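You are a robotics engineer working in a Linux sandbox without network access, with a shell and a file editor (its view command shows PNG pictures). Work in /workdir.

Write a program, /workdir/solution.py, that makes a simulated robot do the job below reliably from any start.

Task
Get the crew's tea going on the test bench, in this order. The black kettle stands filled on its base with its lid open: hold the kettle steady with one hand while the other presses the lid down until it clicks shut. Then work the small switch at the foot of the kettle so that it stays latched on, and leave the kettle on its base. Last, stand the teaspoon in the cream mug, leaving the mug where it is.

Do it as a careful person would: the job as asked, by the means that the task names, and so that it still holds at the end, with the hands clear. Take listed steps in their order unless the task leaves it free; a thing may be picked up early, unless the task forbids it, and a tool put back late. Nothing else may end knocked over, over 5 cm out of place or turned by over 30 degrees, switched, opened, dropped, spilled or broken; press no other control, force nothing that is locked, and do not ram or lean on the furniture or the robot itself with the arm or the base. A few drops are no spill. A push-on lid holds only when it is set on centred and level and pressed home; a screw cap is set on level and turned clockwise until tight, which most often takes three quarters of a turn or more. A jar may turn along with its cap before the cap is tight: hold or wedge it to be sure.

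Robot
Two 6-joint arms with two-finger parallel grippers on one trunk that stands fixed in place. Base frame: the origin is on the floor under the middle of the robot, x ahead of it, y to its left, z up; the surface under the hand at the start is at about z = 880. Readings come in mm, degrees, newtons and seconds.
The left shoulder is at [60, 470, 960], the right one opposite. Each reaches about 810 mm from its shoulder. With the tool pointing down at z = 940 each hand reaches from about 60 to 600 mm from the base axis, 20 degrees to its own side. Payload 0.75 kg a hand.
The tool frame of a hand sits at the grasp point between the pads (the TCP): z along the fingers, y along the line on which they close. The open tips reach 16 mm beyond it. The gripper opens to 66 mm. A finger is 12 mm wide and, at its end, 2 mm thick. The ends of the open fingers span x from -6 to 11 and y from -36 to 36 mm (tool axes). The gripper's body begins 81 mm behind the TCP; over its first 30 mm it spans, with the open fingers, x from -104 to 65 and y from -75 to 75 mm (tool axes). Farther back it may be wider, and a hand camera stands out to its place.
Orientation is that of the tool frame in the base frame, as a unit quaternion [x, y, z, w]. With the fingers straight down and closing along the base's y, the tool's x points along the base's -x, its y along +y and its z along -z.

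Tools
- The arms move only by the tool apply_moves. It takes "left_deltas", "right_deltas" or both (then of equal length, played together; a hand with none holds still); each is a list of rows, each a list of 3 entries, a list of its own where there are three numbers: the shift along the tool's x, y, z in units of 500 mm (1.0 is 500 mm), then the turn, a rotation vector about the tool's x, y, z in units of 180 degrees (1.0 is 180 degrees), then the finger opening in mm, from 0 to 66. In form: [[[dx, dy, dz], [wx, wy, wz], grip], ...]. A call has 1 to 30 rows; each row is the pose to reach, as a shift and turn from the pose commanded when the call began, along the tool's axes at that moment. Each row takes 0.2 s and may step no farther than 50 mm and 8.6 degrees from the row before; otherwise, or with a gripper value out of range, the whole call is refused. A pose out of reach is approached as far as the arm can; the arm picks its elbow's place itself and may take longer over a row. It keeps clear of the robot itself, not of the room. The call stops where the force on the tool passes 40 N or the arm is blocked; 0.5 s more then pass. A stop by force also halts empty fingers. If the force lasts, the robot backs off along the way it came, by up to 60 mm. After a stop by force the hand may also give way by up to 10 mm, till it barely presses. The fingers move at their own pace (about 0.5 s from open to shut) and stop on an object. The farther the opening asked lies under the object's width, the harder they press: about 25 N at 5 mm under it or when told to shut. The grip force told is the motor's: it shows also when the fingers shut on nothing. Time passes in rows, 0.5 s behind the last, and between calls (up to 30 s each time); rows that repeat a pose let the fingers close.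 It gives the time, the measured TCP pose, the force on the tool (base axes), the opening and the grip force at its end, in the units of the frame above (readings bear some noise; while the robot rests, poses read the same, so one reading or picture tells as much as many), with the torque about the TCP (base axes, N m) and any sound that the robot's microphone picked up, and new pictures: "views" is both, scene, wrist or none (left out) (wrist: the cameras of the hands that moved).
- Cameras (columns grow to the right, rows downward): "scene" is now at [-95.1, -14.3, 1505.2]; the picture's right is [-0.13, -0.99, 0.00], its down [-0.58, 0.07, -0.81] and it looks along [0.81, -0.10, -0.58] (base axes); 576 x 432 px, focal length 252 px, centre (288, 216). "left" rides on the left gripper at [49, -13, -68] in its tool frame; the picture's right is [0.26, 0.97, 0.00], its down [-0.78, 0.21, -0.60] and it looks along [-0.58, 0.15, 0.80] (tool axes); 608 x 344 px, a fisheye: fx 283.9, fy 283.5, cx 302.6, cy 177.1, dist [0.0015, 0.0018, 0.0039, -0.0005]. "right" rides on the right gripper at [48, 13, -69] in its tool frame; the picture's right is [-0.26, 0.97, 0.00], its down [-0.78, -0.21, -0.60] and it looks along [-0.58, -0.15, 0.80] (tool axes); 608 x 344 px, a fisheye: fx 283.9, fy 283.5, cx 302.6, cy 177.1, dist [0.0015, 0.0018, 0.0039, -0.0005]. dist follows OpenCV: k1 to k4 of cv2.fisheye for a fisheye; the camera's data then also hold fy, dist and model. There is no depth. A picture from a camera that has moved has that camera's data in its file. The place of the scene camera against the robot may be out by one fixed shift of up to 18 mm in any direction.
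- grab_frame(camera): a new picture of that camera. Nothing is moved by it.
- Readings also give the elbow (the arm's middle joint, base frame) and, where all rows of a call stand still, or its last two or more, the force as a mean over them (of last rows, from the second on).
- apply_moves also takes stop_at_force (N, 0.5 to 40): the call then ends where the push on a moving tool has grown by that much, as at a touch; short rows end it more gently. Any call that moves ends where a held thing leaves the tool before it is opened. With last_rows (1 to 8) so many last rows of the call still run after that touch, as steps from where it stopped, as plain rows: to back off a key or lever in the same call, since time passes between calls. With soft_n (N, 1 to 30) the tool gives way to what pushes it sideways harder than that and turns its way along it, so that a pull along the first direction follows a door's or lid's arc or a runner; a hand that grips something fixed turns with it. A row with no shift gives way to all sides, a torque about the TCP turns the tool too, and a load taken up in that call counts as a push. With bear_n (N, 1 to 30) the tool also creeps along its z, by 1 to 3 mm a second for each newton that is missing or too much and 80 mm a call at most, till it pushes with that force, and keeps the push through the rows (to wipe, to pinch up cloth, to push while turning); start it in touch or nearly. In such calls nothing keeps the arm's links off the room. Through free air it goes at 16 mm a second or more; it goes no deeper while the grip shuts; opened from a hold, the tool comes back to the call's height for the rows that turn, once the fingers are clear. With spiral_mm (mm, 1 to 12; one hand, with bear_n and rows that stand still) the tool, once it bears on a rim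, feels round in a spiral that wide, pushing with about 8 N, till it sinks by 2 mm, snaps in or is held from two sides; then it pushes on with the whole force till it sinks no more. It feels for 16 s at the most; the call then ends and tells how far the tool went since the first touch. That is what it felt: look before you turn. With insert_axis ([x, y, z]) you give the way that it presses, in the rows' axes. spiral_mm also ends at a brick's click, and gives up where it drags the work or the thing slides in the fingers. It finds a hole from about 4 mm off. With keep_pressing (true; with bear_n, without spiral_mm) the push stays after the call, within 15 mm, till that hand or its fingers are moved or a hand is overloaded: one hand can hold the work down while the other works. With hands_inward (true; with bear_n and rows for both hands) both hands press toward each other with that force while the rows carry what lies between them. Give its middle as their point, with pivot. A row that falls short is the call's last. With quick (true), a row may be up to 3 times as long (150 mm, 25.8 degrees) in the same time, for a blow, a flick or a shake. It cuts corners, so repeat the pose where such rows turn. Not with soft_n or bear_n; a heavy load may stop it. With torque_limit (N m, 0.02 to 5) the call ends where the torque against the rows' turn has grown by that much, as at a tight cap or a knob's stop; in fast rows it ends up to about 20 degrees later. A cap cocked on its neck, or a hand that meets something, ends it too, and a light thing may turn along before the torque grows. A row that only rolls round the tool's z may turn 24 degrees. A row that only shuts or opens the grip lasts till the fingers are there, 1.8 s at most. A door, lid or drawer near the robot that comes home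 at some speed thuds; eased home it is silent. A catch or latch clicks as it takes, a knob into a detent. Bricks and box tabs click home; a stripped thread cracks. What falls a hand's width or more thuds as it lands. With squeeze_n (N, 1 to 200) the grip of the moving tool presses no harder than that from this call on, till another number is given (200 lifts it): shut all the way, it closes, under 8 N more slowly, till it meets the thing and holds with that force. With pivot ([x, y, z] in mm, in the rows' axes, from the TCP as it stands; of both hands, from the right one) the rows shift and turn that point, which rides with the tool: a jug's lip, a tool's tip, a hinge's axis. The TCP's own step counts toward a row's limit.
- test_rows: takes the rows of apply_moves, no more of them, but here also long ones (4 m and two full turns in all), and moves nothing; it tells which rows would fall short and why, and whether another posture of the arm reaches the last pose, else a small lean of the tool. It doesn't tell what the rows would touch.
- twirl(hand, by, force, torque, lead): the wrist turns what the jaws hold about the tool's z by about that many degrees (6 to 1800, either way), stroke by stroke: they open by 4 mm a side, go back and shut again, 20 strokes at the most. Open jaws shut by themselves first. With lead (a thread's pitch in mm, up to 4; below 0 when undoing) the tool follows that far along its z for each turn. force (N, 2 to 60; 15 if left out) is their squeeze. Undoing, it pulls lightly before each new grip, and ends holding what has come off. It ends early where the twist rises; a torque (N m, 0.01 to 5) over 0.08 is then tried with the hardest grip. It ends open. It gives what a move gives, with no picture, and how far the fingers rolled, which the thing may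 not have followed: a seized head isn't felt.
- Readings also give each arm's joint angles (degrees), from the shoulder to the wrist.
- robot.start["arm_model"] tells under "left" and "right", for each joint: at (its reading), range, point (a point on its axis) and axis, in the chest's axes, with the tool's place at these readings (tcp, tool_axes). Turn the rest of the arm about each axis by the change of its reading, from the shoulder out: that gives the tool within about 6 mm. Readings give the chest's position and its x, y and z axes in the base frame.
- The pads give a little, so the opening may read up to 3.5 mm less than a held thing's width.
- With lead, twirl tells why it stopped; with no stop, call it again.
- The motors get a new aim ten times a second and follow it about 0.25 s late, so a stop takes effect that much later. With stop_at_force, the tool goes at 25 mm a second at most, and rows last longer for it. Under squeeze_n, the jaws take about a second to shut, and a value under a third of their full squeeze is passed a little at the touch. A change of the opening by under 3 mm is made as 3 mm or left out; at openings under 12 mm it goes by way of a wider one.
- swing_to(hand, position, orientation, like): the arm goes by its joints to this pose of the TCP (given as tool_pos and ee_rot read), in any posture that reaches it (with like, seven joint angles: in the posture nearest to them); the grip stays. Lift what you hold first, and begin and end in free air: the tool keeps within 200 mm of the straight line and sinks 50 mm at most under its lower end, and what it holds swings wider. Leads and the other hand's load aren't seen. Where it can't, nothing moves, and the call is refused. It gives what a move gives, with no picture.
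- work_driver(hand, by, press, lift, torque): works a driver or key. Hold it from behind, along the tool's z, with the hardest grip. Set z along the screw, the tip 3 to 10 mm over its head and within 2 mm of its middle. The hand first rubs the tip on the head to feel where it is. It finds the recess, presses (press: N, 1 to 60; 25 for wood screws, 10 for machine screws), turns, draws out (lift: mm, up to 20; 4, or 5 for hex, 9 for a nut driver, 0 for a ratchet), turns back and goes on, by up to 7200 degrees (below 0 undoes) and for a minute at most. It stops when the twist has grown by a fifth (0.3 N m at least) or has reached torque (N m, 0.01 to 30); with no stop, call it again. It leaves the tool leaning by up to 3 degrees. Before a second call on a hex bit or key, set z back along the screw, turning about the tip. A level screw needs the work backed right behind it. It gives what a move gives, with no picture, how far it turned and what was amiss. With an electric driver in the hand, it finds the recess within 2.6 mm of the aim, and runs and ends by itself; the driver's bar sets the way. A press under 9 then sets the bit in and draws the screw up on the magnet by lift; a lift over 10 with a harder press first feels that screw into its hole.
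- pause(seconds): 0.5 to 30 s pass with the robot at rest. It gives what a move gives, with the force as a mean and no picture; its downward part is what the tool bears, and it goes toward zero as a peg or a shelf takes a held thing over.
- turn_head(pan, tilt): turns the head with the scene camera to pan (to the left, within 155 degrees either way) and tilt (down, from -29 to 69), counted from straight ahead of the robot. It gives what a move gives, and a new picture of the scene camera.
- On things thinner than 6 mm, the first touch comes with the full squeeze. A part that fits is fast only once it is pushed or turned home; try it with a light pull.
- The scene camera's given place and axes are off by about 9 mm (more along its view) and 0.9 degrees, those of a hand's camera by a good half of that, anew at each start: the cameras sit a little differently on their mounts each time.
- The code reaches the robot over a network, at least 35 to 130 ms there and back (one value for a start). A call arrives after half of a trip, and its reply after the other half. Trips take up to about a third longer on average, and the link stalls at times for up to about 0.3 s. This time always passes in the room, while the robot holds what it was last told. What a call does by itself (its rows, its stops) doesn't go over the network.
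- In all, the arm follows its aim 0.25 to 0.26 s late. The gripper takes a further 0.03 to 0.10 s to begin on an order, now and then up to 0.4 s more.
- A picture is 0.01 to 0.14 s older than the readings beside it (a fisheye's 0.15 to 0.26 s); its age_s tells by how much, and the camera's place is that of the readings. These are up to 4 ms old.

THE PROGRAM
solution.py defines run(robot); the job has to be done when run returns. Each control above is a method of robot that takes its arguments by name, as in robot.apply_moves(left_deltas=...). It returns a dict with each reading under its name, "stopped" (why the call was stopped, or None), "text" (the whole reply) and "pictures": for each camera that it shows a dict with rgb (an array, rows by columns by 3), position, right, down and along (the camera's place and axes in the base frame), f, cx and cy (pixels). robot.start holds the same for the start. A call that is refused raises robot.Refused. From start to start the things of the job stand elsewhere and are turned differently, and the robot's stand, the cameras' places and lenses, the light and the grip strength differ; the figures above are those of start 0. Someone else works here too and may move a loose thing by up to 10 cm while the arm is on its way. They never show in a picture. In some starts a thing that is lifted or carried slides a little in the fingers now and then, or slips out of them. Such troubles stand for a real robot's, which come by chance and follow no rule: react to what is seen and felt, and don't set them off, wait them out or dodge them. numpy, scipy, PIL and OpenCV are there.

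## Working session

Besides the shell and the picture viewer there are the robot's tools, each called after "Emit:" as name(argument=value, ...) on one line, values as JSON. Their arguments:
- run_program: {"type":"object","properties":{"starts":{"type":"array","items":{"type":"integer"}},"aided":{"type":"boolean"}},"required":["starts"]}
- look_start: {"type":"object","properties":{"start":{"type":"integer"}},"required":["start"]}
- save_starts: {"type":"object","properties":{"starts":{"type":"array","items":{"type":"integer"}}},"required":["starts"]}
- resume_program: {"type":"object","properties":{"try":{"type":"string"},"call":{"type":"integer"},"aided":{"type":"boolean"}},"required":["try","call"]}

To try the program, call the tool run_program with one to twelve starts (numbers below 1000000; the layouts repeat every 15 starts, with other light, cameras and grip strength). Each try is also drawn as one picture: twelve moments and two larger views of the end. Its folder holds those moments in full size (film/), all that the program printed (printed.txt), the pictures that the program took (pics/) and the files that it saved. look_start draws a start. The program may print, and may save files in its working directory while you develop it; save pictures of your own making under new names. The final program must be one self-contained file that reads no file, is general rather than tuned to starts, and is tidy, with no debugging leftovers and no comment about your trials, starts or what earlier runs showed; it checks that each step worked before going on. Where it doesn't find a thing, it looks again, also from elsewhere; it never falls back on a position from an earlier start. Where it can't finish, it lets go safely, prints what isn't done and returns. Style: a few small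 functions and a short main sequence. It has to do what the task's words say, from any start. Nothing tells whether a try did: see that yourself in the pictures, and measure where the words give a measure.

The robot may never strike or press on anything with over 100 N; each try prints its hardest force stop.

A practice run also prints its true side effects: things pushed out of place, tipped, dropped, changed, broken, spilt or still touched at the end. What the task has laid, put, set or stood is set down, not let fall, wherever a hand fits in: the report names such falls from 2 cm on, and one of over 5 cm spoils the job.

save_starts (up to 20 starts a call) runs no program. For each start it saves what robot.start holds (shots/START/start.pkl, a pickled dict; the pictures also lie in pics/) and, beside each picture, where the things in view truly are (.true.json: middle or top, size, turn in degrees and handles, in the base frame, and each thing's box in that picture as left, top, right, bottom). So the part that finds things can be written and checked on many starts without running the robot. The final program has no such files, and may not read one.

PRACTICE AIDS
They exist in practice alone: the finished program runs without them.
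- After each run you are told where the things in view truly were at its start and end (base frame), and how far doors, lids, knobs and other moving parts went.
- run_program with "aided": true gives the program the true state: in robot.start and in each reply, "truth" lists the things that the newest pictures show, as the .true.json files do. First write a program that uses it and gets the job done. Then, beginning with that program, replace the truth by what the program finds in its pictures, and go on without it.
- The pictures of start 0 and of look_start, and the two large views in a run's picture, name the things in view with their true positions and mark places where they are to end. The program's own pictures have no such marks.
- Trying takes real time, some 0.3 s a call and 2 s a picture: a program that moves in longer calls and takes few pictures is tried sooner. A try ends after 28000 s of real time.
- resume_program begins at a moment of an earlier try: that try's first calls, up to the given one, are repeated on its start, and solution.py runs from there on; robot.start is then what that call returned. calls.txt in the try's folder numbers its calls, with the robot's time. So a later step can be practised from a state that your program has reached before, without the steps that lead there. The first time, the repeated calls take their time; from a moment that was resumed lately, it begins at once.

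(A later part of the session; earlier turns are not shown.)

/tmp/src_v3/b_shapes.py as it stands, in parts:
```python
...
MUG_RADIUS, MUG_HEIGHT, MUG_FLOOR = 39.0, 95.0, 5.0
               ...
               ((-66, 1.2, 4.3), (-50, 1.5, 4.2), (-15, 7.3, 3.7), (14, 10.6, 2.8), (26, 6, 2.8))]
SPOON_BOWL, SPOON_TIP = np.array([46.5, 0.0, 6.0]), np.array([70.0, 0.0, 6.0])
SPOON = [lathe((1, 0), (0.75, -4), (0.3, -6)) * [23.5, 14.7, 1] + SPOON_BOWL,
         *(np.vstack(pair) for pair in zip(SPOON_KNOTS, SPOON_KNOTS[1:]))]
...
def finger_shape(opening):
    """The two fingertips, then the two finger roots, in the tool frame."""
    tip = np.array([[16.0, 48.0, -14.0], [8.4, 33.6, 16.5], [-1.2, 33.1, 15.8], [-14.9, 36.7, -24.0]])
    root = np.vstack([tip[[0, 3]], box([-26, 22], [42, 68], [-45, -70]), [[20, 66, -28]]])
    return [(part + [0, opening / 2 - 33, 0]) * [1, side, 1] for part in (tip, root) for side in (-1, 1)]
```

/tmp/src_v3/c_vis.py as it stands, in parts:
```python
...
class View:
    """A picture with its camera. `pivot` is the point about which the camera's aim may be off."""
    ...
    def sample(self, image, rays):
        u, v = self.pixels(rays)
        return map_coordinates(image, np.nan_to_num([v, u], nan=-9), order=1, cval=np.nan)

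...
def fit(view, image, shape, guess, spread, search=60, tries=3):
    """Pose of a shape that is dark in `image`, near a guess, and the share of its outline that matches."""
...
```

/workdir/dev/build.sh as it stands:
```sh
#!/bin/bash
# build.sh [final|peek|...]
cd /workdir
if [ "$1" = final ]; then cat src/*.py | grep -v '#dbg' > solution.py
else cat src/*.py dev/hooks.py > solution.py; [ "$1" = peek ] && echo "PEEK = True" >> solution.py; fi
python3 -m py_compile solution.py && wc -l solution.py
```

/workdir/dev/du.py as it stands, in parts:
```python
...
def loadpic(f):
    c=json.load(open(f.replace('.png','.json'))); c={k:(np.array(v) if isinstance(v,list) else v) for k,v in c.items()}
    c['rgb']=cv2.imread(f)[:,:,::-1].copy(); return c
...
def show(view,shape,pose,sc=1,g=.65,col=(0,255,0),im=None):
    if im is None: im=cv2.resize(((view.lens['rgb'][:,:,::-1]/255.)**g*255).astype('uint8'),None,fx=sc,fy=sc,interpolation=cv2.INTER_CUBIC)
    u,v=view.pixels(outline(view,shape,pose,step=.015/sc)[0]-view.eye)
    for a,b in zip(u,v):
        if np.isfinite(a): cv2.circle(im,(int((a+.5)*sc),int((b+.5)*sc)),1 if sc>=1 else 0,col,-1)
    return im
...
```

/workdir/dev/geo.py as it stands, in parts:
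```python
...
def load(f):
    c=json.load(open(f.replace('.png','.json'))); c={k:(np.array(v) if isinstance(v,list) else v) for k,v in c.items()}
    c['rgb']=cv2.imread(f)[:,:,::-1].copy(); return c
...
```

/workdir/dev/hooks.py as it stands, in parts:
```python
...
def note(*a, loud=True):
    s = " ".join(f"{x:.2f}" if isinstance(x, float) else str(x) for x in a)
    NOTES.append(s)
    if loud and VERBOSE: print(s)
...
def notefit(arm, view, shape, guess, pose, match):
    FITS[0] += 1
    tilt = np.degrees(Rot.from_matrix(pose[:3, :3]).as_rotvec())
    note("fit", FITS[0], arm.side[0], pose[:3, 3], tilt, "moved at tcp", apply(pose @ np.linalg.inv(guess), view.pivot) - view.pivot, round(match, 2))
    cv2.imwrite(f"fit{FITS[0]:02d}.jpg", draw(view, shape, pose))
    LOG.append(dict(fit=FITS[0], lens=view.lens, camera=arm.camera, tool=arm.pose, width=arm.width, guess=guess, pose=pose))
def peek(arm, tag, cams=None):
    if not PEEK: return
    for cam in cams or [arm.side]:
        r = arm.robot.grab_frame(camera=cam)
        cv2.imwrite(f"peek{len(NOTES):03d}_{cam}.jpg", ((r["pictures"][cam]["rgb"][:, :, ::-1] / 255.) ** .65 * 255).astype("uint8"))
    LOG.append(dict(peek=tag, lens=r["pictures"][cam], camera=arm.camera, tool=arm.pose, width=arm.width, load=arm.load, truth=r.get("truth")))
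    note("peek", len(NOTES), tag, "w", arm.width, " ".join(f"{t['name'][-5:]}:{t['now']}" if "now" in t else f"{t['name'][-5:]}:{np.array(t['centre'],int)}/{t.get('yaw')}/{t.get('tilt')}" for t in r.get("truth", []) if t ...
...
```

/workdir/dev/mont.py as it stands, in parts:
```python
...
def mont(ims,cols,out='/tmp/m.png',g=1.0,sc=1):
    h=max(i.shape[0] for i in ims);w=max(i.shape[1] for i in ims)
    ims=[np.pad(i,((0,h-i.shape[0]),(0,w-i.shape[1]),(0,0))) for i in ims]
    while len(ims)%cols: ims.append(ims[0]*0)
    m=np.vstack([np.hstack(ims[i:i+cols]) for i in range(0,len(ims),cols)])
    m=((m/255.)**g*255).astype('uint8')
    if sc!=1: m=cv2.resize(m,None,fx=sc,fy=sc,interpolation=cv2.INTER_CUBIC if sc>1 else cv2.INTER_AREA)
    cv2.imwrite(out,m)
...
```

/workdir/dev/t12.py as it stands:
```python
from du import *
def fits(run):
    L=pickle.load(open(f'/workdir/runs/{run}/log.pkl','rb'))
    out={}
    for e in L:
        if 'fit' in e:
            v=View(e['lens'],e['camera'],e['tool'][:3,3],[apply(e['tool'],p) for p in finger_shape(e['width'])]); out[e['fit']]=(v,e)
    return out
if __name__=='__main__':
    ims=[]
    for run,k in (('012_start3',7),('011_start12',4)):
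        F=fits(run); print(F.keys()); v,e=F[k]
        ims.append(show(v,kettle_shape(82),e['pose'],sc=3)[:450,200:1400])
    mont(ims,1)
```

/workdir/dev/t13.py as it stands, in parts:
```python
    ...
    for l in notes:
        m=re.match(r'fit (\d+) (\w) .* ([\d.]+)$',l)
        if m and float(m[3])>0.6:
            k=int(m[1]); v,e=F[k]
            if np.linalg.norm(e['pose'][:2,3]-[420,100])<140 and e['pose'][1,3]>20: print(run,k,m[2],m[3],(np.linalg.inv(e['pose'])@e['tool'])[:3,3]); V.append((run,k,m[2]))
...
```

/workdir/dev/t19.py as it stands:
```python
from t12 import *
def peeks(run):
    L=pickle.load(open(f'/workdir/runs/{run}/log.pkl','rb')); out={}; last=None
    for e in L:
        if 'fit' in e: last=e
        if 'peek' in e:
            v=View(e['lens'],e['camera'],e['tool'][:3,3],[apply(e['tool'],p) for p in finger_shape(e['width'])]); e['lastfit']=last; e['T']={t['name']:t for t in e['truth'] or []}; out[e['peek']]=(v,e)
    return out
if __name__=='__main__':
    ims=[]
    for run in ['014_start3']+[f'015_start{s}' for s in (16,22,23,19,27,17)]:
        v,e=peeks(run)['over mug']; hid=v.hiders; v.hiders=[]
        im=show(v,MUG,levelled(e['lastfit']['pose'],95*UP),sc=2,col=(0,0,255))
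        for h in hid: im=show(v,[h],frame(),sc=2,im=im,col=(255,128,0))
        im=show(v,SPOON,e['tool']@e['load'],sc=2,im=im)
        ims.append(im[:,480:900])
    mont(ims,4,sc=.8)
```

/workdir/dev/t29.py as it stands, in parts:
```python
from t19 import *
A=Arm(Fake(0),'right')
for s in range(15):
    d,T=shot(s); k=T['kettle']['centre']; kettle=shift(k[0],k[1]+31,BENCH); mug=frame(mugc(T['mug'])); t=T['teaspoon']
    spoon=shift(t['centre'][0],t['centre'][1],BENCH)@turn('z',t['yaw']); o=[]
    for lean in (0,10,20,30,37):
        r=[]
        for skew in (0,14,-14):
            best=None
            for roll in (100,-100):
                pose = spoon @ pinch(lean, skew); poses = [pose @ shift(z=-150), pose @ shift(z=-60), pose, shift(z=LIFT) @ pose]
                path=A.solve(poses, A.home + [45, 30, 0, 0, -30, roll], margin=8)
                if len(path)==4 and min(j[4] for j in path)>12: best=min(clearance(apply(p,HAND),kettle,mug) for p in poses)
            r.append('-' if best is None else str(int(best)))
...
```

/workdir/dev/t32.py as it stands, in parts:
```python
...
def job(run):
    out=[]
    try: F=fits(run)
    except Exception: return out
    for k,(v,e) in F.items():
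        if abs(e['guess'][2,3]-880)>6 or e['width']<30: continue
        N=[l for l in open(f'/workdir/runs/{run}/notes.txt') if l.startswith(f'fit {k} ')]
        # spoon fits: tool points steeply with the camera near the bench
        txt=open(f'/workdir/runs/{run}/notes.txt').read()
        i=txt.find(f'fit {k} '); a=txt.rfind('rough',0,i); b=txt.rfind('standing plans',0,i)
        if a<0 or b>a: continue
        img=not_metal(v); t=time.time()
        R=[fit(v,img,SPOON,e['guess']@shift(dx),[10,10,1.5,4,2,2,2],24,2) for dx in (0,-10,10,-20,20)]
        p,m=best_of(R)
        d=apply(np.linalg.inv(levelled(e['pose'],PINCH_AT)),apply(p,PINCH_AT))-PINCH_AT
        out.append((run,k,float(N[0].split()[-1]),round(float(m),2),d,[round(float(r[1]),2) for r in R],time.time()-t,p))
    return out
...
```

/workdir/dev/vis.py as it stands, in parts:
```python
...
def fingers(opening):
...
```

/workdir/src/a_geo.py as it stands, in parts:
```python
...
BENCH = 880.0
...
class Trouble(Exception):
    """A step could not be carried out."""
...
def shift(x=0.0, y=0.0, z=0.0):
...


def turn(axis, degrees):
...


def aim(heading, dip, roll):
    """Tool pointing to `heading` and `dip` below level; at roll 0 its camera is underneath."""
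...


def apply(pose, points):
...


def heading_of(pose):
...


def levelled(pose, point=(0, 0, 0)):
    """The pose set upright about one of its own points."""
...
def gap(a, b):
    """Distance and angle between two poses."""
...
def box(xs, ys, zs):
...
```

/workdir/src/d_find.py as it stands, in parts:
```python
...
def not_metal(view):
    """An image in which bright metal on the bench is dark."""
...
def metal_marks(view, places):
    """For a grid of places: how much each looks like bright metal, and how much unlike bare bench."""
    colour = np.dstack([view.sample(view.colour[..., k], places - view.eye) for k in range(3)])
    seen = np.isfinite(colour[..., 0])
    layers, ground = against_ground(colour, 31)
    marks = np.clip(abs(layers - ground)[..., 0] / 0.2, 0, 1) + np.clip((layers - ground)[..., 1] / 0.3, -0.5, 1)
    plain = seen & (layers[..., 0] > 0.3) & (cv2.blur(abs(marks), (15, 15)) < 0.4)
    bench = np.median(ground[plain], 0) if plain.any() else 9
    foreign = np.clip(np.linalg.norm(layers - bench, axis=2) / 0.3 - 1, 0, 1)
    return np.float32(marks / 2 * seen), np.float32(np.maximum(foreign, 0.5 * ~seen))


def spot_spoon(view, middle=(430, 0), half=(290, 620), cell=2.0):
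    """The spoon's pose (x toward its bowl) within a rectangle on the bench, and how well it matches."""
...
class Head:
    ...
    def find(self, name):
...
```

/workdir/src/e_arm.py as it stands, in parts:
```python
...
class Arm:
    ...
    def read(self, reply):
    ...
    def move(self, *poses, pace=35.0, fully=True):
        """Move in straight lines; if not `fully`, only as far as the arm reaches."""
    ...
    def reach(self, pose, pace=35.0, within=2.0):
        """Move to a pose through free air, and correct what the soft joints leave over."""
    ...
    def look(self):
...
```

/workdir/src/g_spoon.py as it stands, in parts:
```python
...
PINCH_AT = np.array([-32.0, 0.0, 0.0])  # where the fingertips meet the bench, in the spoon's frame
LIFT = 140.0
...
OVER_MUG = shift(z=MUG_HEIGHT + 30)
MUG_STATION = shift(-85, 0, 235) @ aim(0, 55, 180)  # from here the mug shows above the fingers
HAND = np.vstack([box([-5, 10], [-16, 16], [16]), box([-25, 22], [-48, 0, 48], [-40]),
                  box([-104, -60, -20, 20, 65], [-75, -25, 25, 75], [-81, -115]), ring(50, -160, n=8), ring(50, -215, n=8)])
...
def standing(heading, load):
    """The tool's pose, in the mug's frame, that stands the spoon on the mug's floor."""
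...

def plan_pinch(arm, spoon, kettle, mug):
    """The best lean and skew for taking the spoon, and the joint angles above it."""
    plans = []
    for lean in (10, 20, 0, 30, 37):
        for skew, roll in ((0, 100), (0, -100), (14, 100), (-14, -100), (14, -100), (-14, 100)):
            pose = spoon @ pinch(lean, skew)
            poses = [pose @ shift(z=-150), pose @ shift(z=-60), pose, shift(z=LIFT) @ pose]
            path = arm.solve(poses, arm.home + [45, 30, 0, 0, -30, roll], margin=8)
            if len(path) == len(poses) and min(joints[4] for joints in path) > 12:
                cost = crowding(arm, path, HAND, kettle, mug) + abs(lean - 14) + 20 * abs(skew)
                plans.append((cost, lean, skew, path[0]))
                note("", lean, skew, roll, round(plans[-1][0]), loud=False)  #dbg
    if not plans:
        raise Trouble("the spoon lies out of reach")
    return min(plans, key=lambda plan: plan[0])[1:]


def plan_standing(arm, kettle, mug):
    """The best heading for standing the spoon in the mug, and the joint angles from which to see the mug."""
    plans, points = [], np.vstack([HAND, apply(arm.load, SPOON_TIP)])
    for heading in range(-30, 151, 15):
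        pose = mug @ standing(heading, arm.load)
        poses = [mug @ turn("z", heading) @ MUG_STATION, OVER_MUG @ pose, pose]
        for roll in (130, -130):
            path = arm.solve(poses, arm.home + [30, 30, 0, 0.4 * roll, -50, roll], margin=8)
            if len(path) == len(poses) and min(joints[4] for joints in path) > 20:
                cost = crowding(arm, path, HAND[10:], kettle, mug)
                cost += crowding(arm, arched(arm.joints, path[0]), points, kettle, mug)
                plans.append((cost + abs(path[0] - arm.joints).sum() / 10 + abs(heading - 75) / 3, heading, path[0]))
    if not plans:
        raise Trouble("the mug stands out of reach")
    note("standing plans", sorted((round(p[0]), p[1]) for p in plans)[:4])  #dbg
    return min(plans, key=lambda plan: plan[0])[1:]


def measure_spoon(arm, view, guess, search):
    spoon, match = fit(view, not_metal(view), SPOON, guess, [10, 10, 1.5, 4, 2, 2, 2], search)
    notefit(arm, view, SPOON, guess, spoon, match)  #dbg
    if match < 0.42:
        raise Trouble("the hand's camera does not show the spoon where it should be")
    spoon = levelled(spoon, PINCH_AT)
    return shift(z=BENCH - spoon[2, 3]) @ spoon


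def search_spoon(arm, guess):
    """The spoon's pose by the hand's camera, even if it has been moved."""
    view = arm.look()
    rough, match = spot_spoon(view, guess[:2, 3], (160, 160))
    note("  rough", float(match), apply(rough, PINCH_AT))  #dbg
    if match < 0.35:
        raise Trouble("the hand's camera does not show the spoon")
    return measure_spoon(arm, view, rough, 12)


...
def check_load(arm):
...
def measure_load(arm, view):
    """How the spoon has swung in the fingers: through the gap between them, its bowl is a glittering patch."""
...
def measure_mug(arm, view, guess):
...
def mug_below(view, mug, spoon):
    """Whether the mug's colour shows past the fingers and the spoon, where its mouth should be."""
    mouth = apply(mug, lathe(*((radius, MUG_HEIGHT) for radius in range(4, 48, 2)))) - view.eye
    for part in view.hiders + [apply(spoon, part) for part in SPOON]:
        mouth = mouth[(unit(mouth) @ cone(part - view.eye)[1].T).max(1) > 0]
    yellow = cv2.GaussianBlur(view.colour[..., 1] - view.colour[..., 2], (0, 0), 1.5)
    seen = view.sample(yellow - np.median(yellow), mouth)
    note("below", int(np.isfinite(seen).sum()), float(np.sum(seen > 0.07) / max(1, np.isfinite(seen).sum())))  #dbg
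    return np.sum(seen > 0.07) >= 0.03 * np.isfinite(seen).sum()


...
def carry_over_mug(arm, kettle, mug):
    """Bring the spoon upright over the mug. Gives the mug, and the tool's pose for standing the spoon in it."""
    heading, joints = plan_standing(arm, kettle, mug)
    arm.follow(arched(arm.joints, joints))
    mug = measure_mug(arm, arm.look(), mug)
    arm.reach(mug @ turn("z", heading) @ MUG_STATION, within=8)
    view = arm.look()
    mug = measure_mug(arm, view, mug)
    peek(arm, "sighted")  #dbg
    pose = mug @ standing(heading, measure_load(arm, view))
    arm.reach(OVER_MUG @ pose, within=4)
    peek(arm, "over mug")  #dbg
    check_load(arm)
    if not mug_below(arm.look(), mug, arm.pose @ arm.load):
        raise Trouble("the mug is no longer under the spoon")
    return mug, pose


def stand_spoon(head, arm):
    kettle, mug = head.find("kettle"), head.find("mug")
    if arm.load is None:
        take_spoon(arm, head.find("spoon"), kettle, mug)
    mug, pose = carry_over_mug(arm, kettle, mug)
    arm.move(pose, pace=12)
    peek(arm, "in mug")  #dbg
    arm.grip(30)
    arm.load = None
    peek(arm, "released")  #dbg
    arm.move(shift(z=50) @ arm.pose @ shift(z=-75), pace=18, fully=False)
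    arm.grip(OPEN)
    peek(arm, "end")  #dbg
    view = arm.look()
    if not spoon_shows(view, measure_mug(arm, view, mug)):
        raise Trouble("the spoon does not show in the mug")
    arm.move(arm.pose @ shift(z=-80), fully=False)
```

```bash
cd /workdir && python3 - <<'E'
p='src/g_spoon.py'; s=open(p).read()
s=s.replace('''MUG_STATION = shift(-85, 0, 235) @ aim(0, 55, 180)  # from here the mug shows above the fingers
''','')
s=s.replace('''def plan_pinch(''','''def sighting(heading, load):
    """A pose much like that one, from which the mug shows above the fingers."""
    dip = np.degrees(np.arcsin(-standing(heading, load)[2, 2]))
    return shift(z=MUG_HEIGHT) @ aim(heading, min(dip + 22, 60), 180) @ shift(10, 0, -164)


def plan_pinch(''')
s=s.replace('abs(lean - 14) + 20 * abs(skew)','(lean - 14) ** 2 / 10 + 20 * abs(skew)')
s=s.replace('poses = [mug @ turn("z", heading) @ MUG_STATION, OVER_MUG @ pose, pose]','poses = [mug @ sighting(heading, arm.load), OVER_MUG @ pose, pose]')
s=s.replace('''def measure_spoon(arm, view, guess, search):
    spoon, match = fit(view, not_metal(view), SPOON, guess, [10, 10, 1.5, 4, 2, 2, 2], search)
    notefit(arm, view, SPOON, guess, spoon, match)  #dbg
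    if match < 0.42:
        raise Trouble("the hand's camera does not show the spoon where it should be")
    spoon = levelled(spoon, PINCH_AT)
''','''def handle_end(view, image, spoon):
    """How far along the spoon's axis the end of its handle shows from where it should be."""
    offsets = np.arange(40, -30, -1)
    metal = -2 * view.sample(image, apply(spoon, box(offsets + SPOON_END, [-2, 0, 2], [2])) - view.eye).reshape(-1, 3).mean(1)
    return offsets[np.cumsum(np.nan_to_num(metal - 0.5) - 0.01 * np.sign(-offsets)).argmax()]


def measure_spoon(arm, view, guess, search):
    image = not_metal(view)
    spoon, match = fit(view, image, SPOON, guess, [10, 10, 1.5, 4, 2, 2, 2], search)
    notefit(arm, view, SPOON, guess, spoon, match)  #dbg
    if match < 0.42:
        raise Trouble("the hand's camera does not show the spoon where it should be")
    note("  end", handle_end(view, image, spoon))  #dbg
    spoon = levelled(spoon @ shift(handle_end(view, image, spoon)), PINCH_AT)
''')
s=s.replace('''    return np.sum(seen > 0.07) >= 0.03 * np.isfinite(seen).sum()''','''    return np.sum(seen > 0.07) >= np.isfinite(seen).sum() // 30''')
old=s[s.index("    arm.reach(mug @ turn(\"z\", heading) @ MUG_STATION, within=8)"):s.index("def stand_spoon")]
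new='''    for again in range(3):
        arm.reach(mug @ sighting(heading, arm.load), within=8)
        view = arm.look()
        before, mug = mug, measure_mug(arm, view, mug)
        peek(arm, "sighted")  #dbg
        pose = mug @ standing(heading, measure_load(arm, view))
        arm.reach(OVER_MUG @ pose, within=4)
        peek(arm, "over mug")  #dbg
        check_load(arm)
        if again and gap(before, mug)[0] < 12 or mug_below(arm.look(), mug, arm.pose @ arm.load):
            return mug, pose
    raise Trouble("the mug does not stay under the spoon")


'''
s=s.replace(old,new)
s=s.replace('''    arm.move(pose, pace=12)
    peek(arm, "in mug")  #dbg
''','''    try:
        arm.move(pose, pace=12)
    except Trouble:
        if arm.load is not None:  # else it may have slid into the mug, which is looked at below
            raise
    peek(arm, "in mug")  #dbg
''')
open(p,'w').write(s)
p='src/b_shapes.py'; s=open(p).read()
s=s.replace('''[[20, 66, -28]]])''','''[[20, 66, -28], [30, 41, -50], [30, 41, -66]]])''')
s=s.replace('''SPOON_BOWL, SPOON_TIP = np.array([46.5, 0.0, 6.0]), np.array([70.0, 0.0, 6.0])''','''SPOON_BOWL, SPOON_TIP, SPOON_END = np.array([46.5, 0.0, 6.0]), np.array([70.0, 0.0, 6.0]), -70.0''')
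open(p,'w').write(s)
E
cd dev; cat > t33.py <<'E'
from t19 import *
import os
ims=[]
for run in [r for r in sorted(os.listdir('/workdir/runs')) if r[:3]>=sys.argv[1] and r[:3]!='020']:
    try: F=fits(run)
    except Exception: continue
    txt=open(f'/workdir/runs/{run}/notes.txt').read(); o=[]
    for k,(v,e) in F.items():
        i=txt.find(f'fit {k} '); a=txt.rfind('rough',0,i); b=txt.rfind('standing plans',0,i)
        if a<0 or b>a: continue
        d=handle_end(v,not_metal(v),e['pose']); o.append(int(d))
        if abs(d)>=4:
            im=show(v,SPOON,e['pose'],col=(0,0,255)); im=show(v,SPOON,e['pose']@shift(d),im=im)
            cv2.putText(im,f'{run[:3]}/{run[9:]}/{k}:{d}',(175,225),0,.5,(255,0,0),2); ims.append(im[:230,170:380])
    print(run,o)
mont(ims[:21],7,sc=1)
E
python3 t33.py 015
```

```text
015_start16 [0, 1, 0]
015_start17 [-18]
015_start19 [1]
015_start22 [0, 0, 13]
015_start23 [0]
015_start27 [0, 1, 0]
016_start3 []
017_start35 [0]
018_start30 [-1]
018_start36 [1, 1, 1, 1, -1, 1, 1, 1, 1, 2, 0]
018_start39 [0]
018_start40 [-1, 0, 0, -1, 0, -1]
018_start41 [0]
018_start43 [0]
018_start44 [1]
019_start36 [0, 0, 1]
019_start40 [-3, -1, 1, -1, 1, 1, -8, -2, 1, -1, 0, 1, -1, -1, 1, 1, 0, 1]
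019_start41 [0, 0, 0]
021_start36 [0, 1, 1]
021_start40 [-5, 0, 0]
021_start45 [0, 14, 24]
021_start58 [1, 1, 1]
```

View /tmp/m.png

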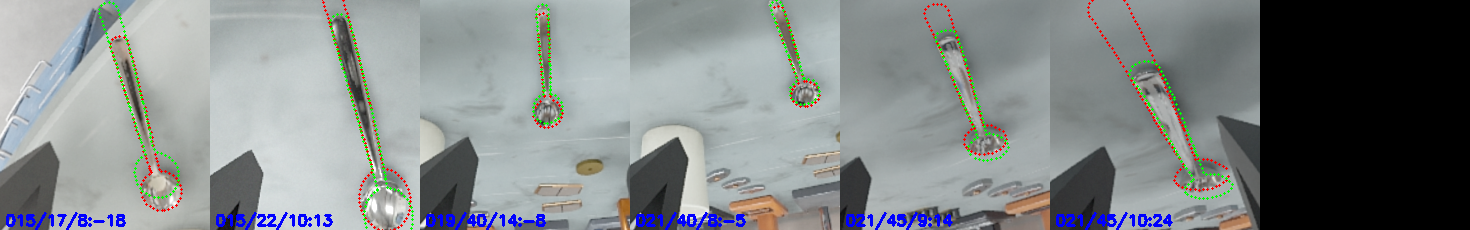

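```bash
cd /workdir && python3 - <<'E'
p='src/g_spoon.py'; s=open(p).read()
old=s[s.index("    offsets = np.arange(40, -30, -1)"):s.index("def measure_spoon")]
new='''    offsets = np.arange(40, -7, -1)
    line = apply(spoon, box(offsets + SPOON_END, [-2, 0, 2], [2])).reshape(-1, 3, 3)
    metal = np.nan_to_num(-2 * view.sample(image, line - view.eye).mean(1) - 0.5)
    return offsets[np.cumsum(metal + 0.01 * np.sign(offsets)).argmax()]


'''
s=s.replace(old,new)
open(p,'w').write(s)
E
dev/build.sh peek; cd dev; python3 t29.py | awk '{print $1,$(NF-1),$NF}' | tr '\n' ';'; python3 t33.py 021
```

```text
1011 solution.py
0 (10, 0);1 (20, 0);2 (10, 0);3 (10, 0);4 (0, 0);5 (10, 0);6 (0, 0);7 (0, 0);8 (0, 0);9 (10, 0);10 (37, 0);11 (20, 0);12 (10, 0);13 (0, 0);14 (10, 0);021_start36 [0, 1, 1]
021_start40 [-5, 0, 0]
021_start45 [0, 14, 24]
021_start58 [1, 1, 1]
```

Emit:
run_program(starts=[45,58,36,55], aided=true)

```text
start 45: the program ran to its end; ended at 154 s after 103 calls; force stops 0; side effects: none; picture: runs/022_start45/film.png
truly, at the start (base frame, mm): kettle middle [420.0, 69.0, 994.0], turned -90.0 degrees; kettle lid middle [421.0, 47.0, 1152.0], turned to 81.7 degrees (shut 0.0, open 82.0); kettle switch middle [323.0, 45.0, 918.0], turned to 0.0 degrees (shut 0.0, open 14.0); teaspoon middle [413.0, -152.0, 887.0], turned -23.0 degrees; mug middle [367.0, -311.0, 927.0], turned -53.0 degrees; heat gun middle [599.0, 414.0, 908.0], turned -90.0 degrees; lid middle [660.0, -630.0, 1023.0], turned -90.0 degrees; chain link middle [614.0, -431.0, 890.0], turned to 0.0 degrees (shut -50.0, open 50.0); chain link middle [617.0, -415.0, 890.0], turned to -0.0 degrees (shut -50.0, open 50.0); chain offcut middle [622.0, -392.0, 890.0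], turned -101.0 degrees; piston middle [560.0, 700.0, 902.0], turned -90.0 degrees; chain link middle [626.0, -369.0, 890.0], turned to -0.0 degrees (shut -50.0, open 50.0); brake fluid bottle middle [660.0, -630.0, 954.0], turned -90.0 degrees
truly, at the end (base frame, mm): kettle middle [417.0, 71.0, 994.0], turned -89.0 degrees; kettle lid middle [417.0, 99.0, 1095.0], turned to -0.0 degrees (shut 0.0, open 82.0); kettle switch middle [321.0, 46.0, 909.0], turned to 14.0 degrees (shut 0.0, open 14.0); teaspoon middle [351.0, -269.0, 954.0], turned -96.0 degrees; mug middle [367.0, -311.0, 927.0], turned -53.0 degrees; heat gun trigger middle [578.0, 444.0, 907.0], slid to -0.0 (shut 0.0, open 4.0); chain link middle [614.0, -431.0, 890.0], turned to 0.0 degrees (shut -50.0, open 50.0); heat gun middle [599.0, 414.0, 908.0], turned -90.0 degrees; chain link middle [617.0, -415.0, 890.0], turned to -0.0 degrees (shut -50.0, open 50.0); chain offcut middle [622.0, -392.0, 890.0], turned -101.0 degrees; chain link middle [626.0, -369.0, 890.0], turned to -0.0 degrees (shut -50.0, open 50.0); fairing fastener middle [590.0, -264.0, 886.0], turned -62.0 degrees; lid middle [660.0, -630.0, 1023.0], turned -90.0 degrees; piston middle [560.0, 700.0, 902.0], turned -90.0 degrees; chain link middle [685.0, -369.0, 890.0], turned to 0.0 degrees (shut -50.0, open 50.0); fairing fastener middle [650.0, -252.0, 886.0], turned -76.0 degrees
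truly, parts that move: kettle lid turns from 0 (shut) to 82 (open) degrees: 81.7 at the start, -0 to 81.8 on the way, -0 at the end; kettle switch turns from 0 (shut) to 14 (open) degrees: 0 at the start, 0 to 14 on the way, 14 at the end; chain link turns from -50 (shut) to 50 (open) degrees: 0 at the start, 0 to 0 on the way, 0 at the end; chain link turns from -50 (shut) to 50 (open) degrees: -0 at the start, -0 to -0 on the way, -0 at the end; chain link turns from -50 (shut) to 50 (open) degrees: -0 at the start, -0 to -0 on the way, -0 at the end; chain link turns from -50 (shut) to 50 (open) degrees: -0 at the start, -0 to -0 on the way, -0 at the end; heat gun trigger slides from 0 (shut) to 4 (open) mm: -0 at the start, -0 to -0 on the way, -0 at the end; chain link turns from -50 (shut) to 50 (open) degrees: 0 at the start, 0 to 0 on the way, 0 at the end
the hand's camera does not show the spoon
The lid is shut, the kettle was switched on and the spoon stands in the mug.

start 58: the program ran to its end; ended at 132 s after 89 calls; force stops 0; side effects: none; picture: runs/022_start58/film.png
truly, at the start (base frame, mm): kettle middle [370.0, 69.0, 994.0], turned -90.0 degrees; kettle lid middle [371.0, 47.0, 1152.0], turned to 81.7 degrees (shut 0.0, open 82.0); kettle switch middle [273.0, 45.0, 918.0], turned to 0.0 degrees (shut 0.0, open 14.0); teaspoon middle [284.0, -153.0, 887.0], turned -73.0 degrees; mug middle [448.0, -145.0, 927.0], turned -92.0 degrees; heat gun trigger middle [528.0, 444.0, 907.0], slid to -0.0 (shut 0.0, open 4.0); heat gun middle [549.0, 414.0, 908.0], turned -90.0 degrees; lid middle [610.0, -630.0, 1023.0], turned -90.0 degrees; chain link middle [564.0, -431.0, 890.0], turned to 0.0 degrees (shut -50.0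, open 50.0); chain link middle [567.0, -415.0, 890.0], turned to -0.0 degrees (shut -50.0, open 50.0); chain offcut middle [572.0, -392.0, 890.0], turned -101.0 degrees; chain link middle [576.0, -369.0, 890.0], turned to -0.0 degrees (shut -50.0, open 50.0); piston middle [510.0, 700.0, 902.0], turned -90.0 degrees; brake fluid bottle middle [610.0, -630.0, 954.0], turned -90.0 degrees; tool battery pack middle [580.0, 290.0, 911.0], turned -86.0 degrees; fairing fastener middle [540.0, -264.0, 886.0], turned -62.0 degrees
truly, at the end (base frame, mm): kettle middle [368.0, 68.0, 994.0], turned -88.0 degrees; kettle lid middle [368.0, 96.0, 1095.0], turned to -0.0 degrees (shut 0.0, open 82.0); kettle switch middle [274.0, 40.0, 908.0], turned to 14.0 degrees (shut 0.0, open 14.0); teaspoon middle [448.0, -100.0, 953.0], turned -88.0 degrees; mug middle [445.0, -142.0, 927.0], turned -94.0 degrees; fairing fastener middle [540.0, -264.0, 886.0], turned -62.0 degrees; fairing fastener middle [600.0, -252.0, 886.0], turned -76.0 degrees; ride height shim middle [495.0, -40.0, 883.0], turned -90.0 degrees; used brake pad middle [571.0, -80.0, 883.0], turned -102.0 degrees; fairing fastener middle [660.0, -240.0, 886.0], turned -90.0 degrees; heat gun trigger middle [528.0, 444.0, 907.0], slid to -0.0 (shut 0.0, open 4.0); chain link middle [645.0, -431.0, 890.0], turned to -0.0 degrees (shut -50.0, open 50.0); heat gun middle [549.0, 414.0, 908.0], turned -90.0 degrees; brake pad middle [651.0, -70.0, 884.0], turned -85.0 degrees; data logger middle [560.0, 70.0, 919.0], turned -82.0 degrees; sample cup middle [640.0, -530.0, 903.0], turned -90.0 degrees
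truly, parts that move: kettle lid turns from 0 (shut) to 82 (open) degrees: 81.7 at the start, -0 to 81.9 on the way, -0 at the end; kettle switch turns from 0 (shut) to 14 (open) degrees: 0 at the start, 0 to 14 on the way, 14 at the end; heat gun trigger slides from 0 (shut) to 4 (open) mm: -0 at the start, -0 to -0 on the way, -0 at the end; chain link turns from -50 (shut) to 50 (open) degrees: 0 at the start, 0 to 0 on the way, 0 at the end; chain link turns from -50 (shut) to 50 (open) degrees: -0 at the start, -0 to -0 on the way, -0 at the end; chain link turns from -50 (shut) to 50 (open) degrees: -0 at the start, -0 to -0 on the way, -0 at the end; chain link turns from -50 (shut) to 50 (open) degrees: -0 at the start, -0 to -0 on the way, -0 at the end; chain link turns from -50 (shut) to 50 (open) degrees: -0 at the start, -0 to -0 on the way, -0 at the end
The lid is shut, the kettle was switched on and the spoon stands in the mug.

start 36: the program ran to its end; ended at 139 s after 90 calls; force stops 0; side effects: none; picture: runs/022_start36/film.png
truly, at the start (base frame, mm): kettle middle [420.0, 119.0, 994.0], turned -90.0 degrees; kettle lid middle [421.0, 97.0, 1152.0], turned to 81.7 degrees (shut 0.0, open 82.0); kettle switch middle [323.0, 95.0, 918.0], turned to 0.0 degrees (shut 0.0, open 14.0); teaspoon middle [273.0, -15.0, 887.0], turned 89.0 degrees; mug middle [413.0, -130.0, 927.0], turned 90.0 degrees; heat gun middle [599.0, 464.0, 908.0], turned -90.0 degrees; lid middle [660.0, -580.0, 1023.0], turned -90.0 degrees; chain link middle [614.0, -381.0, 890.0], turned to 0.0 degrees (shut -50.0, open 50.0); workshop rag middle [550.0, -690.0, 883.0], its own corners [[470.0, -629.0, 881.0], [470.0, -635.0, 883.0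], [473.0, -635.0, 884.0], [477.0, -630.0, 886.0]], 27% lying open; chain link middle [617.0, -365.0, 890.0], turned to -0.0 degrees (shut -50.0, open 50.0); brake fluid bottle middle [660.0, -580.0, 954.0], turned -90.0 degrees; tool battery pack middle [630.0, 340.0, 911.0], turned -86.0 degrees; kettle base middle [420.0, 150.0, 891.0], turned -90.0 degrees; chain offcut middle [622.0, -342.0, 890.0], turned -101.0 degrees; chain link middle [626.0, -319.0, 890.0], turned to -0.0 degrees (shut -50.0, open 50.0)
truly, at the end (base frame, mm): kettle middle [421.0, 119.0, 994.0], turned -90.0 degrees; kettle lid middle [422.0, 147.0, 1095.0], turned to -0.0 degrees (shut 0.0, open 82.0); kettle switch middle [325.0, 97.0, 909.0], turned to 14.0 degrees (shut 0.0, open 14.0); teaspoon middle [403.0, -123.0, 954.0], turned -67.0 degrees; mug middle [413.0, -130.0, 927.0], turned 90.0 degrees; fairing fastener middle [590.0, -214.0, 886.0], turned -62.0 degrees; chain link middle [626.0, -319.0, 890.0], turned to -0.0 degrees (shut -50.0, open 50.0); chain offcut middle [622.0, -342.0, 890.0], turned -101.0 degrees; chain link middle [617.0, -365.0, 890.0], turned to -0.0 degrees (shut -50.0, open 50.0); chain link middle [614.0, -381.0, 890.0], turned to 0.0 degrees (shut -50.0, open 50.0); fairing fastener middle [650.0, -202.0, 886.0], turned -76.0 degrees; chain link middle [685.0, -319.0, 890.0], turned to 0.0 degrees (shut -50.0, open 50.0); chain offcut middle [689.0, -342.0, 890.0], turned -81.0 degrees; chain link middle [695.0, -381.0, 890.0], turned to -0.0 degrees (shut -50.0, open 50.0); fairing fastener middle [710.0, -190.0, 886.0], turned -90.0 degrees; used brake pad middle [621.0, -30.0, 883.0], turned -102.0 degrees
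truly, parts that move: kettle lid turns from 0 (shut) to 82 (open) degrees: 81.7 at the start, -0 to 81.8 on the way, -0 at the end; kettle switch turns from 0 (shut) to 14 (open) degrees: 0 at the start, 0 to 14 on the way, 14 at the end; chain link turns from -50 (shut) to 50 (open) degrees: 0 at the start, 0 to 0 on the way, 0 at the end; chain link turns from -50 (shut) to 50 (open) degrees: -0 at the start, -0 to -0 on the way, -0 at the end; chain link turns from -50 (shut) to 50 (open) degrees: -0 at the start, -0 to -0 on the way, -0 at the end; chain link turns from -50 (shut) to 50 (open) degrees: -0 at the start, -0 to -0 on the way, -0 at the end; heat gun trigger slides from 0 (shut) to 4 (open) mm: -0 at the start, -0 to -0 on the way, -0 at the end; chain link turns from -50 (shut) to 50 (open) degrees: 0 at the start, 0 to 0 on the way, 0 at the end
The lid is shut, the kettle was switched on and the spoon stands in the mug.

start 55: the program ran to its end; ended at 137 s after 90 calls; force stops 0; side effects: none; picture: runs/022_start55/film.png
truly, at the start (base frame, mm): kettle middle [370.0, 69.0, 994.0], turned -90.0 degrees; kettle lid middle [371.0, 47.0, 1152.0], turned to 81.7 degrees (shut 0.0, open 82.0); kettle switch middle [273.0, 45.0, 918.0], turned to 0.0 degrees (shut 0.0, open 14.0); teaspoon middle [309.0, -88.0, 887.0], turned 1.0 degrees; mug middle [391.0, -272.0, 927.0], turned -77.0 degrees; heat gun trigger middle [528.0, 444.0, 907.0], slid to -0.0 (shut 0.0, open 4.0); heat gun middle [549.0, 414.0, 908.0], turned -90.0 degrees; lid middle [610.0, -630.0, 1023.0], turned -90.0 degrees; chain link middle [564.0, -431.0, 890.0], turned to 0.0 degrees (shut -50.0, open 50.0); chain link middle [567.0, -415.0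, 890.0], turned to -0.0 degrees (shut -50.0, open 50.0); chain offcut middle [572.0, -392.0, 890.0], turned -101.0 degrees; chain link middle [576.0, -369.0, 890.0], turned to -0.0 degrees (shut -50.0, open 50.0); piston middle [510.0, 700.0, 902.0], turned -90.0 degrees; brake fluid bottle middle [610.0, -630.0, 954.0], turned -90.0 degrees; fairing fastener middle [540.0, -264.0, 886.0], turned -62.0 degrees; tool battery pack middle [580.0, 290.0, 911.0], turned -86.0 degrees
truly, at the end (base frame, mm): kettle middle [374.0, 69.0, 994.0], turned -91.0 degrees; kettle lid middle [375.0, 97.0, 1095.0], turned to -0.0 degrees (shut 0.0, open 82.0); kettle switch middle [279.0, 47.0, 909.0], turned to 14.0 degrees (shut 0.0, open 14.0); teaspoon middle [401.0, -237.0, 951.0], turned -106.0 degrees; mug middle [391.0, -272.0, 927.0], turned -77.0 degrees; heat gun trigger middle [528.0, 444.0, 907.0], slid to -0.0 (shut 0.0, open 4.0); fairing fastener middle [540.0, -264.0, 886.0], turned -62.0 degrees; heat gun middle [549.0, 414.0, 908.0], turned -90.0 degrees; chain offcut middle [572.0, -392.0, 890.0], turned -101.0 degrees; chain link middle [564.0, -431.0, 890.0], turned to 0.0 degrees (shut -50.0, open 50.0); fairing fastener middle [600.0, -252.0, 886.0], turned -76.0 degrees; chain link middle [635.0, -369.0, 890.0], turned to 0.0 degrees (shut -50.0, open 50.0); chain offcut middle [639.0, -392.0, 890.0], turned -81.0 degrees; lid middle [610.0, -630.0, 1023.0], turned -90.0 degrees; chain link middle [642.0, -415.0, 890.0], turned to 0.0 degrees (shut -50.0, open 50.0); piston middle [510.0, 700.0, 902.0], turned -90.0 degrees
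truly, parts that move: kettle lid turns from 0 (shut) to 82 (open) degrees: 81.7 at the start, -0 to 82 on the way, -0 at the end; kettle switch turns from 0 (shut) to 14 (open) degrees: 0 at the start, 0 to 14 on the way, 14 at the end; heat gun trigger slides from 0 (shut) to 4 (open) mm: -0 at the start, -0 to -0 on the way, -0 at the end; chain link turns from -50 (shut) to 50 (open) degrees: 0 at the start, 0 to 0 on the way, 0 at the end; chain link turns from -50 (shut) to 50 (open) degrees: -0 at the start, -0 to -0 on the way, -0 at the end; chain link turns from -50 (shut) to 50 (open) degrees: -0 at the start, -0 to -0 on the way, -0 at the end; chain link turns from -50 (shut) to 50 (open) degrees: -0 at the start, -0 to -0 on the way, 0 at the end; chain link turns from -50 (shut) to 50 (open) degrees: 0 at the start, 0 to 0 on the way, 0 at the end
The lid is shut, the kettle was switched on and the spoon stands in the mug.
```

```bash
cd /workdir/dev; python3 rep.py 022_start45 022_start58 022_start36 022_start55; sed -n '/^pinch/,$p' ../runs/022_start45/notes.txt | cut -c1-150 | grep -v "  mv" | head -14; ls ../runs/022_start45/pics | tr '\n' ' '; cat ../runs/022_start45/calls.txt | sed -n 58,70p | cut -c1-120
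```

```text
022_start45 clicks 43.80 87.10 end 153.90 lamp 0.03 0.48 slant 10 load 0.36 6 0.41 6 below 66 0.00 shows 0.35 minfit 0.78 rough 0.33 0.40 spoon 0.68 0.72 over mug [ -4   6 133] in mug [-6 10 10] w 7.0 6.7
      TROUBLE the hand's camera does not show the spoon
022_start58 clicks 44.00 87.90 end 132.20 lamp 0.02 0.53 slant 10 load 0.13 -15 below 0 0.00 shows 0.92 minfit 0.77 rough 0.53 spoon 0.81 over mug [  3   0 136] in mug [ 2  3 17] w 6.5 6.5
022_start36 clicks 43.90 87.70 end 138.90 lamp 0.00 0.56 slant 10 load 0.74 1 below 261 0.83 shows 0.76 minfit 0.81 rough 0.60 spoon 0.80 over mug [  5   3 148] in mug [-2  7 30] w 6.2 6.2
022_start55 clicks 42.20 91.20 end 136.80 lamp 0.02 0.50 slant 10 load 0.44 1 below 65 0.45 shows 0.59 minfit 0.61 rough 0.80 spoon 0.71 over mug [  3 -11 134] in mug [ 7 -8 14] w 6.8 6.8
pinch 20 0
  rough 0.33 [ 368.8 -143.   880. ]
TROUBLE the hand's camera does not show the spoon
survey kettle [407.6 112.2 885.9] 0 0.98
survey mug [ 350.4 -295.9  882.3] 0 0.97
survey spoon [ 408. -146.  880.] -24 0.72
 10 0 100 41
 10 0 -100 41
 10 14 100 317
 10 14 -100 317
 10 -14 100 403
 20 0 100 22
 20 0 -100 22
 20 14 100 317
000_left.json 000_left.png 000_right.json 000_right.png 000_scene.json 000_scene.png 001_scene.json 001_scene.png 005_right.json 005_right.png 007_right.json 007_right.png 014_left.json 014_left.png 016_left.json 016_left.png 018_left.json 018_left.png 022_left.json 022_left.png 024_left.json 024_left.png 033_left.json 033_left.png 046_scene.json 046_scene.png 047_scene.json 047_scene.png 048_scene.json 048_scene.png 052_right.json 052_right.png 054_right.json 054_right.png 055_right.json 055_right.png 065_right.json 065_right.png 066_right.json 066_right.png 071_right.json 071_right.png 076_scene.json 076_scene.png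 077_scene.json 077_scene.png 078_scene.json 078_scene.png 081_right.json 081_right.png 083_right.json 083_right.png 085_right.json 085_right.png 086_right.json 086_right.png 093_right.json 093_right.png 095_right.json 095_right.png 098_right.json 098_right.png 100_right.json 100_right.png 102_right.json 102_right.png 103_right.json 103_right.png 106_right.json 106_right.png 107_right.json 107_right.png 109_right.json 109_right.png 110_right.json 110_right.png 112_right.json 112_right.png 115_right.json 115_right.png 117_right.json 117_right.png 120_right.json 120_right.png 121_right.json 121_right.png 58 97.6 s grab_frame
59 100.4 s apply_moves
60 101.3 s apply_moves
61 105.5 s apply_moves
62 106.6 s turn_head
63 108.2 s turn_head
64 109.5 s turn_head
65 115.8 s apply_moves
66 115.8 s grab_frame
67 118.1 s apply_moves
68 118.1 s grab_frame
69 120.0 s apply_moves
70 120.0 s grab_frame
```

```bash
cd /workdir/dev; python3 - <<'E'
from t19 import *
ims=[]
for f in ('071_right','081_right'):
    v=View(loadpic(f'/workdir/runs/022_start45/pics/{f}.png'),np.array([4.6,-3.3,4.4]))
    p,m=spot_spoon(v,(408,-146),(160,160)); print(m,p[:3,3],heading_of(p))
    xs, ys = (np.arange(m - 160, m + 160, 2.) for m in (408,-146))
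    places = np.stack(np.meshgrid(xs, ys, [BENCH + 7], indexing="ij"), -1)[:, :, 0]
    a,b=metal_marks(v,places)
    g=lambda x:cv2.resize(np.dstack([np.clip(x*255,0,255).astype('uint8')]*3),(344,344))
    ims.append(np.hstack([show(v,SPOON,p),g(a),g(b)]))
    print(fit(v,not_metal(v),SPOON,p,[10, 10, 1.5, 4, 2, 2, 2],12)[1])
mont(ims,1)
E
```

```text
0.332583 [ 398. -156.  880.] -23.999999999999996
0.7837837837837838
0.3957242 [ 398. -154.  880.] -19.999999999999993
0.8051948051948052
```

View /tmp/m.png

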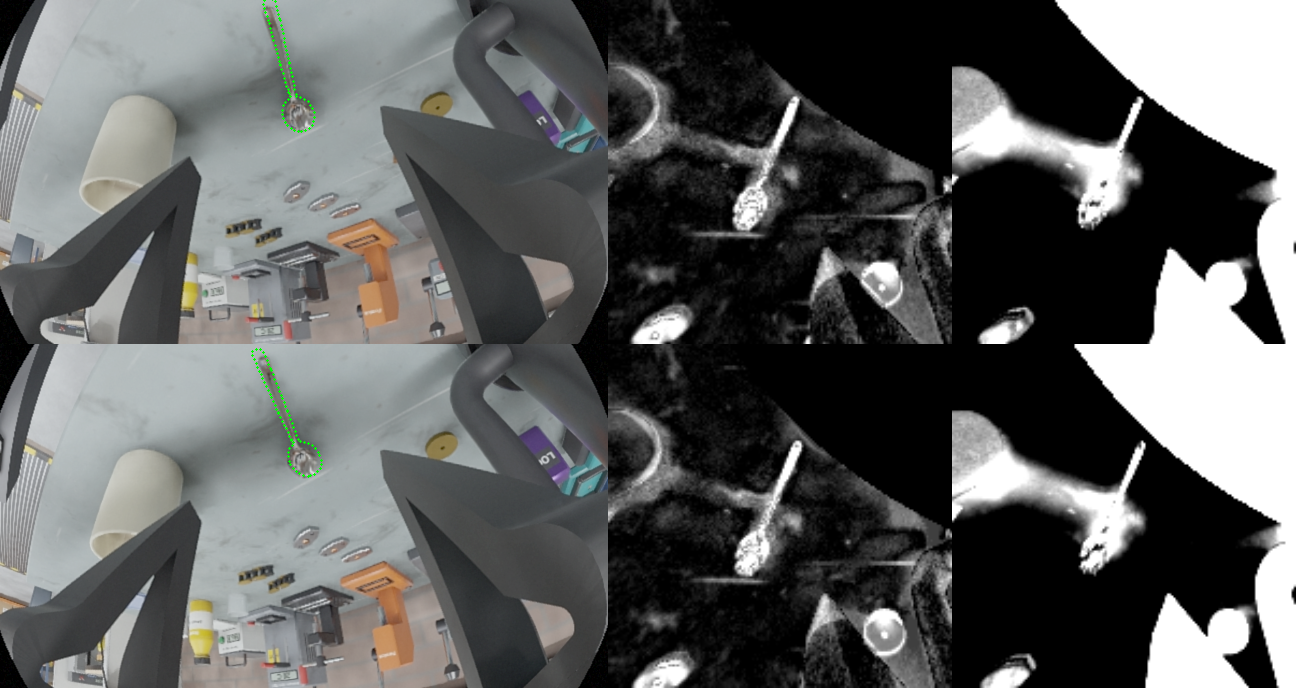

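```bash
cd /workdir/dev; cat > t34.py <<'E'
from t19 import *
import os
from multiprocessing import Pool
import du
src=open('/workdir/src/d_find.py').read()
def variant(k):
    g=dict(vars(du)); exec(src.replace("np.linalg.norm(layers - bench, axis=2)",f"np.linalg.norm((layers - bench)*np.where((layers-bench<0)&(np.arange(3)==0),{k},1), axis=2)"),g); return g['spot_spoon']
V=[variant(1),variant(.5)]
def job(run):
    out=[]
    try: L=pickle.load(open(f'/workdir/runs/{run}/log.pkl','rb')); txt=open(f'/workdir/runs/{run}/notes.txt').read()
    except Exception: return out
    ks=[int(m) for m in re.findall(r'rough[^\n]*\nfit (\d+)',txt)]
    for e in L:
        if e.get('fit') in ks[:2]: kind='T'; c=e['guess'][:2,3]
        elif e.get('peek') in ('end',): kind='F'; c=e['tool'][:2,3]+e['tool'][:2,2]*200
        else: continue
        v=View(e['lens'],e['camera'],e['tool'][:3,3],[apply(e['tool'],p) for p in finger_shape(e['width'])]); r=[]
        for f in V:
            p,m=f(v,c,(160,160)); r+=[round(float(m),2),round(float(fit(v,not_metal(v),SPOON,p,[10, 10, 1.5, 4, 2, 2, 2],12)[1]),2)]
        out.append((kind,run,*r))
    return out
if __name__=='__main__':
    runs=[r for r in sorted(os.listdir('/workdir/runs')) if r[:3]>='015']
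    res=sum(Pool(2).map(job,runs),[])
    for k in 'TF':
        print(k,'; '.join(' '.join(map(str,r[2:])) for r in res if r[0]==k))
E
OMP_NUM_THREADS=1 python3 t34.py
```

```text
T 0.61 0.84 0.61 0.84; 0.79 0.85 0.79 0.85; 0.78 0.94 0.78 0.94; 0.76 0.93 0.76 0.93; 0.58 0.88 0.58 0.88; 0.78 0.82 0.78 0.82; 0.72 0.88 0.73 0.88; 0.52 0.82 0.52 0.82; 0.6 0.88 0.6 0.88; 0.39 0.81 0.6 0.81; 0.8 0.9 0.81 0.9; 0.53 0.77 0.53 0.77
F 0.23 0.31 0.23 0.31; 0.38 0.75 0.39 0.75; 0.05 0.42 0.21 0.38; 0.38 0.34 0.38 0.34; 0.09 0.38 0.22 0.38; 0.28 0.43 0.33 0.43; 0.22 0.0 0.26 0.0; 0.24 0.44 0.24 0.44; 0.39 0.0 0.39 0.0; 0.33 0.0 0.33 0.0; 0.2 0.55 0.23 0.49; 0.26 0.35 0.3 0.35; 0.29 0.39 0.44 0.39; 0.39 0.37 0.39 0.37; 0.24 0.0 0.25 0.0; 0.19 0.7 0.26 0.76; 0.22 0.0 0.23 0.0; 0.23 0.0 0.25 0.0; 0.07 0.03 0.21 0.24; 0.45 0.42 0.47 0.42; 0.37 0.29 0.37 0.29; 0.25 0.6 0.26 0.6; 0.18 0.38 0.25 0.38
```

```bash
cd /workdir/dev; cat > t35.py <<'E'
from t34 import *
def job(f):
    v=View(loadpic(f)); return (f[14:],*[round(float(g(v)[1]),2) for g in V])
if __name__=='__main__':
    fs=[]
    for r in sorted(os.listdir('/workdir/runs')):
        if r[:3] in('018','019','022'): fs.append(sorted(glob.glob(f'/workdir/runs/{r}/pics/*scene.png'))[4])
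    print(*[r[1:] for r in Pool(2).map(job,fs)])
    print(*[r[1:] for r in Pool(2).map(job,sorted(glob.glob('/workdir/runs/021_start45/pics/*scene.png'))[-6:])])
E
OMP_NUM_THREADS=1 python3 t35.py
```

```text
(0.81, 0.82) (0.67, 0.67) (0.7, 0.7) (0.85, 0.85) (0.77, 0.77) (0.8, 0.8) (0.59, 0.59) (0.71, 0.71) (0.88, 0.88) (0.66, 0.66) (0.8, 0.8) (0.68, 0.68) (0.71, 0.71) (0.81, 0.81)
(0.34, 0.37) (0.39, 0.4) (0.34, 0.36) (0.34, 0.36) (0.36, 0.38) (0.19, 0.24)
```

```bash
cd /workdir && python3 - <<'E'
p='src/d_find.py'; s=open(p).read()
s=s.replace('''    bench = np.median(ground[plain], 0) if plain.any() else 9
    foreign = np.clip(np.linalg.norm(layers - bench, axis=2) / 0.3 - 1, 0, 1)
''','''    off = layers - (np.median(ground[plain], 0) if plain.any() else 9)
    off[..., 0] = np.maximum(off[..., 0], off[..., 0] / 2)  # what is darker may be a shadow
    foreign = np.clip(np.linalg.norm(off, axis=2) / 0.3 - 1, 0, 1)
''')
open(p,'w').write(s)
p='src/g_spoon.py'; s=open(p).read()
s=s.replace('poses = [pose @ shift(z=-150), pose @ shift(z=-60), pose, shift(z=LIFT) @ pose]','poses = [pose @ shift(20, 0, -150), pose @ shift(z=-60), pose, shift(z=LIFT) @ pose]')
s=s.replace('if match < 0.35:','if match < 0.4:')
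open(p,'w').write(s)
E
dev/build.sh; cd dev; python3 t29.py | awk '{print $1,$(NF-1),$NF}' | tr '\n' ';'
```

```text
1011 solution.py
0 (10, 0);1 (20, 0);2 (10, 0);3 (10, 0);4 (0, 0);5 (10, 0);6 (0, 0);7 (0, 0);8 (0, 0);9 (10, 0);10 (37, 0);11 (20, 0);12 (10, 0);13 (0, 0);14 (10, 0);
```

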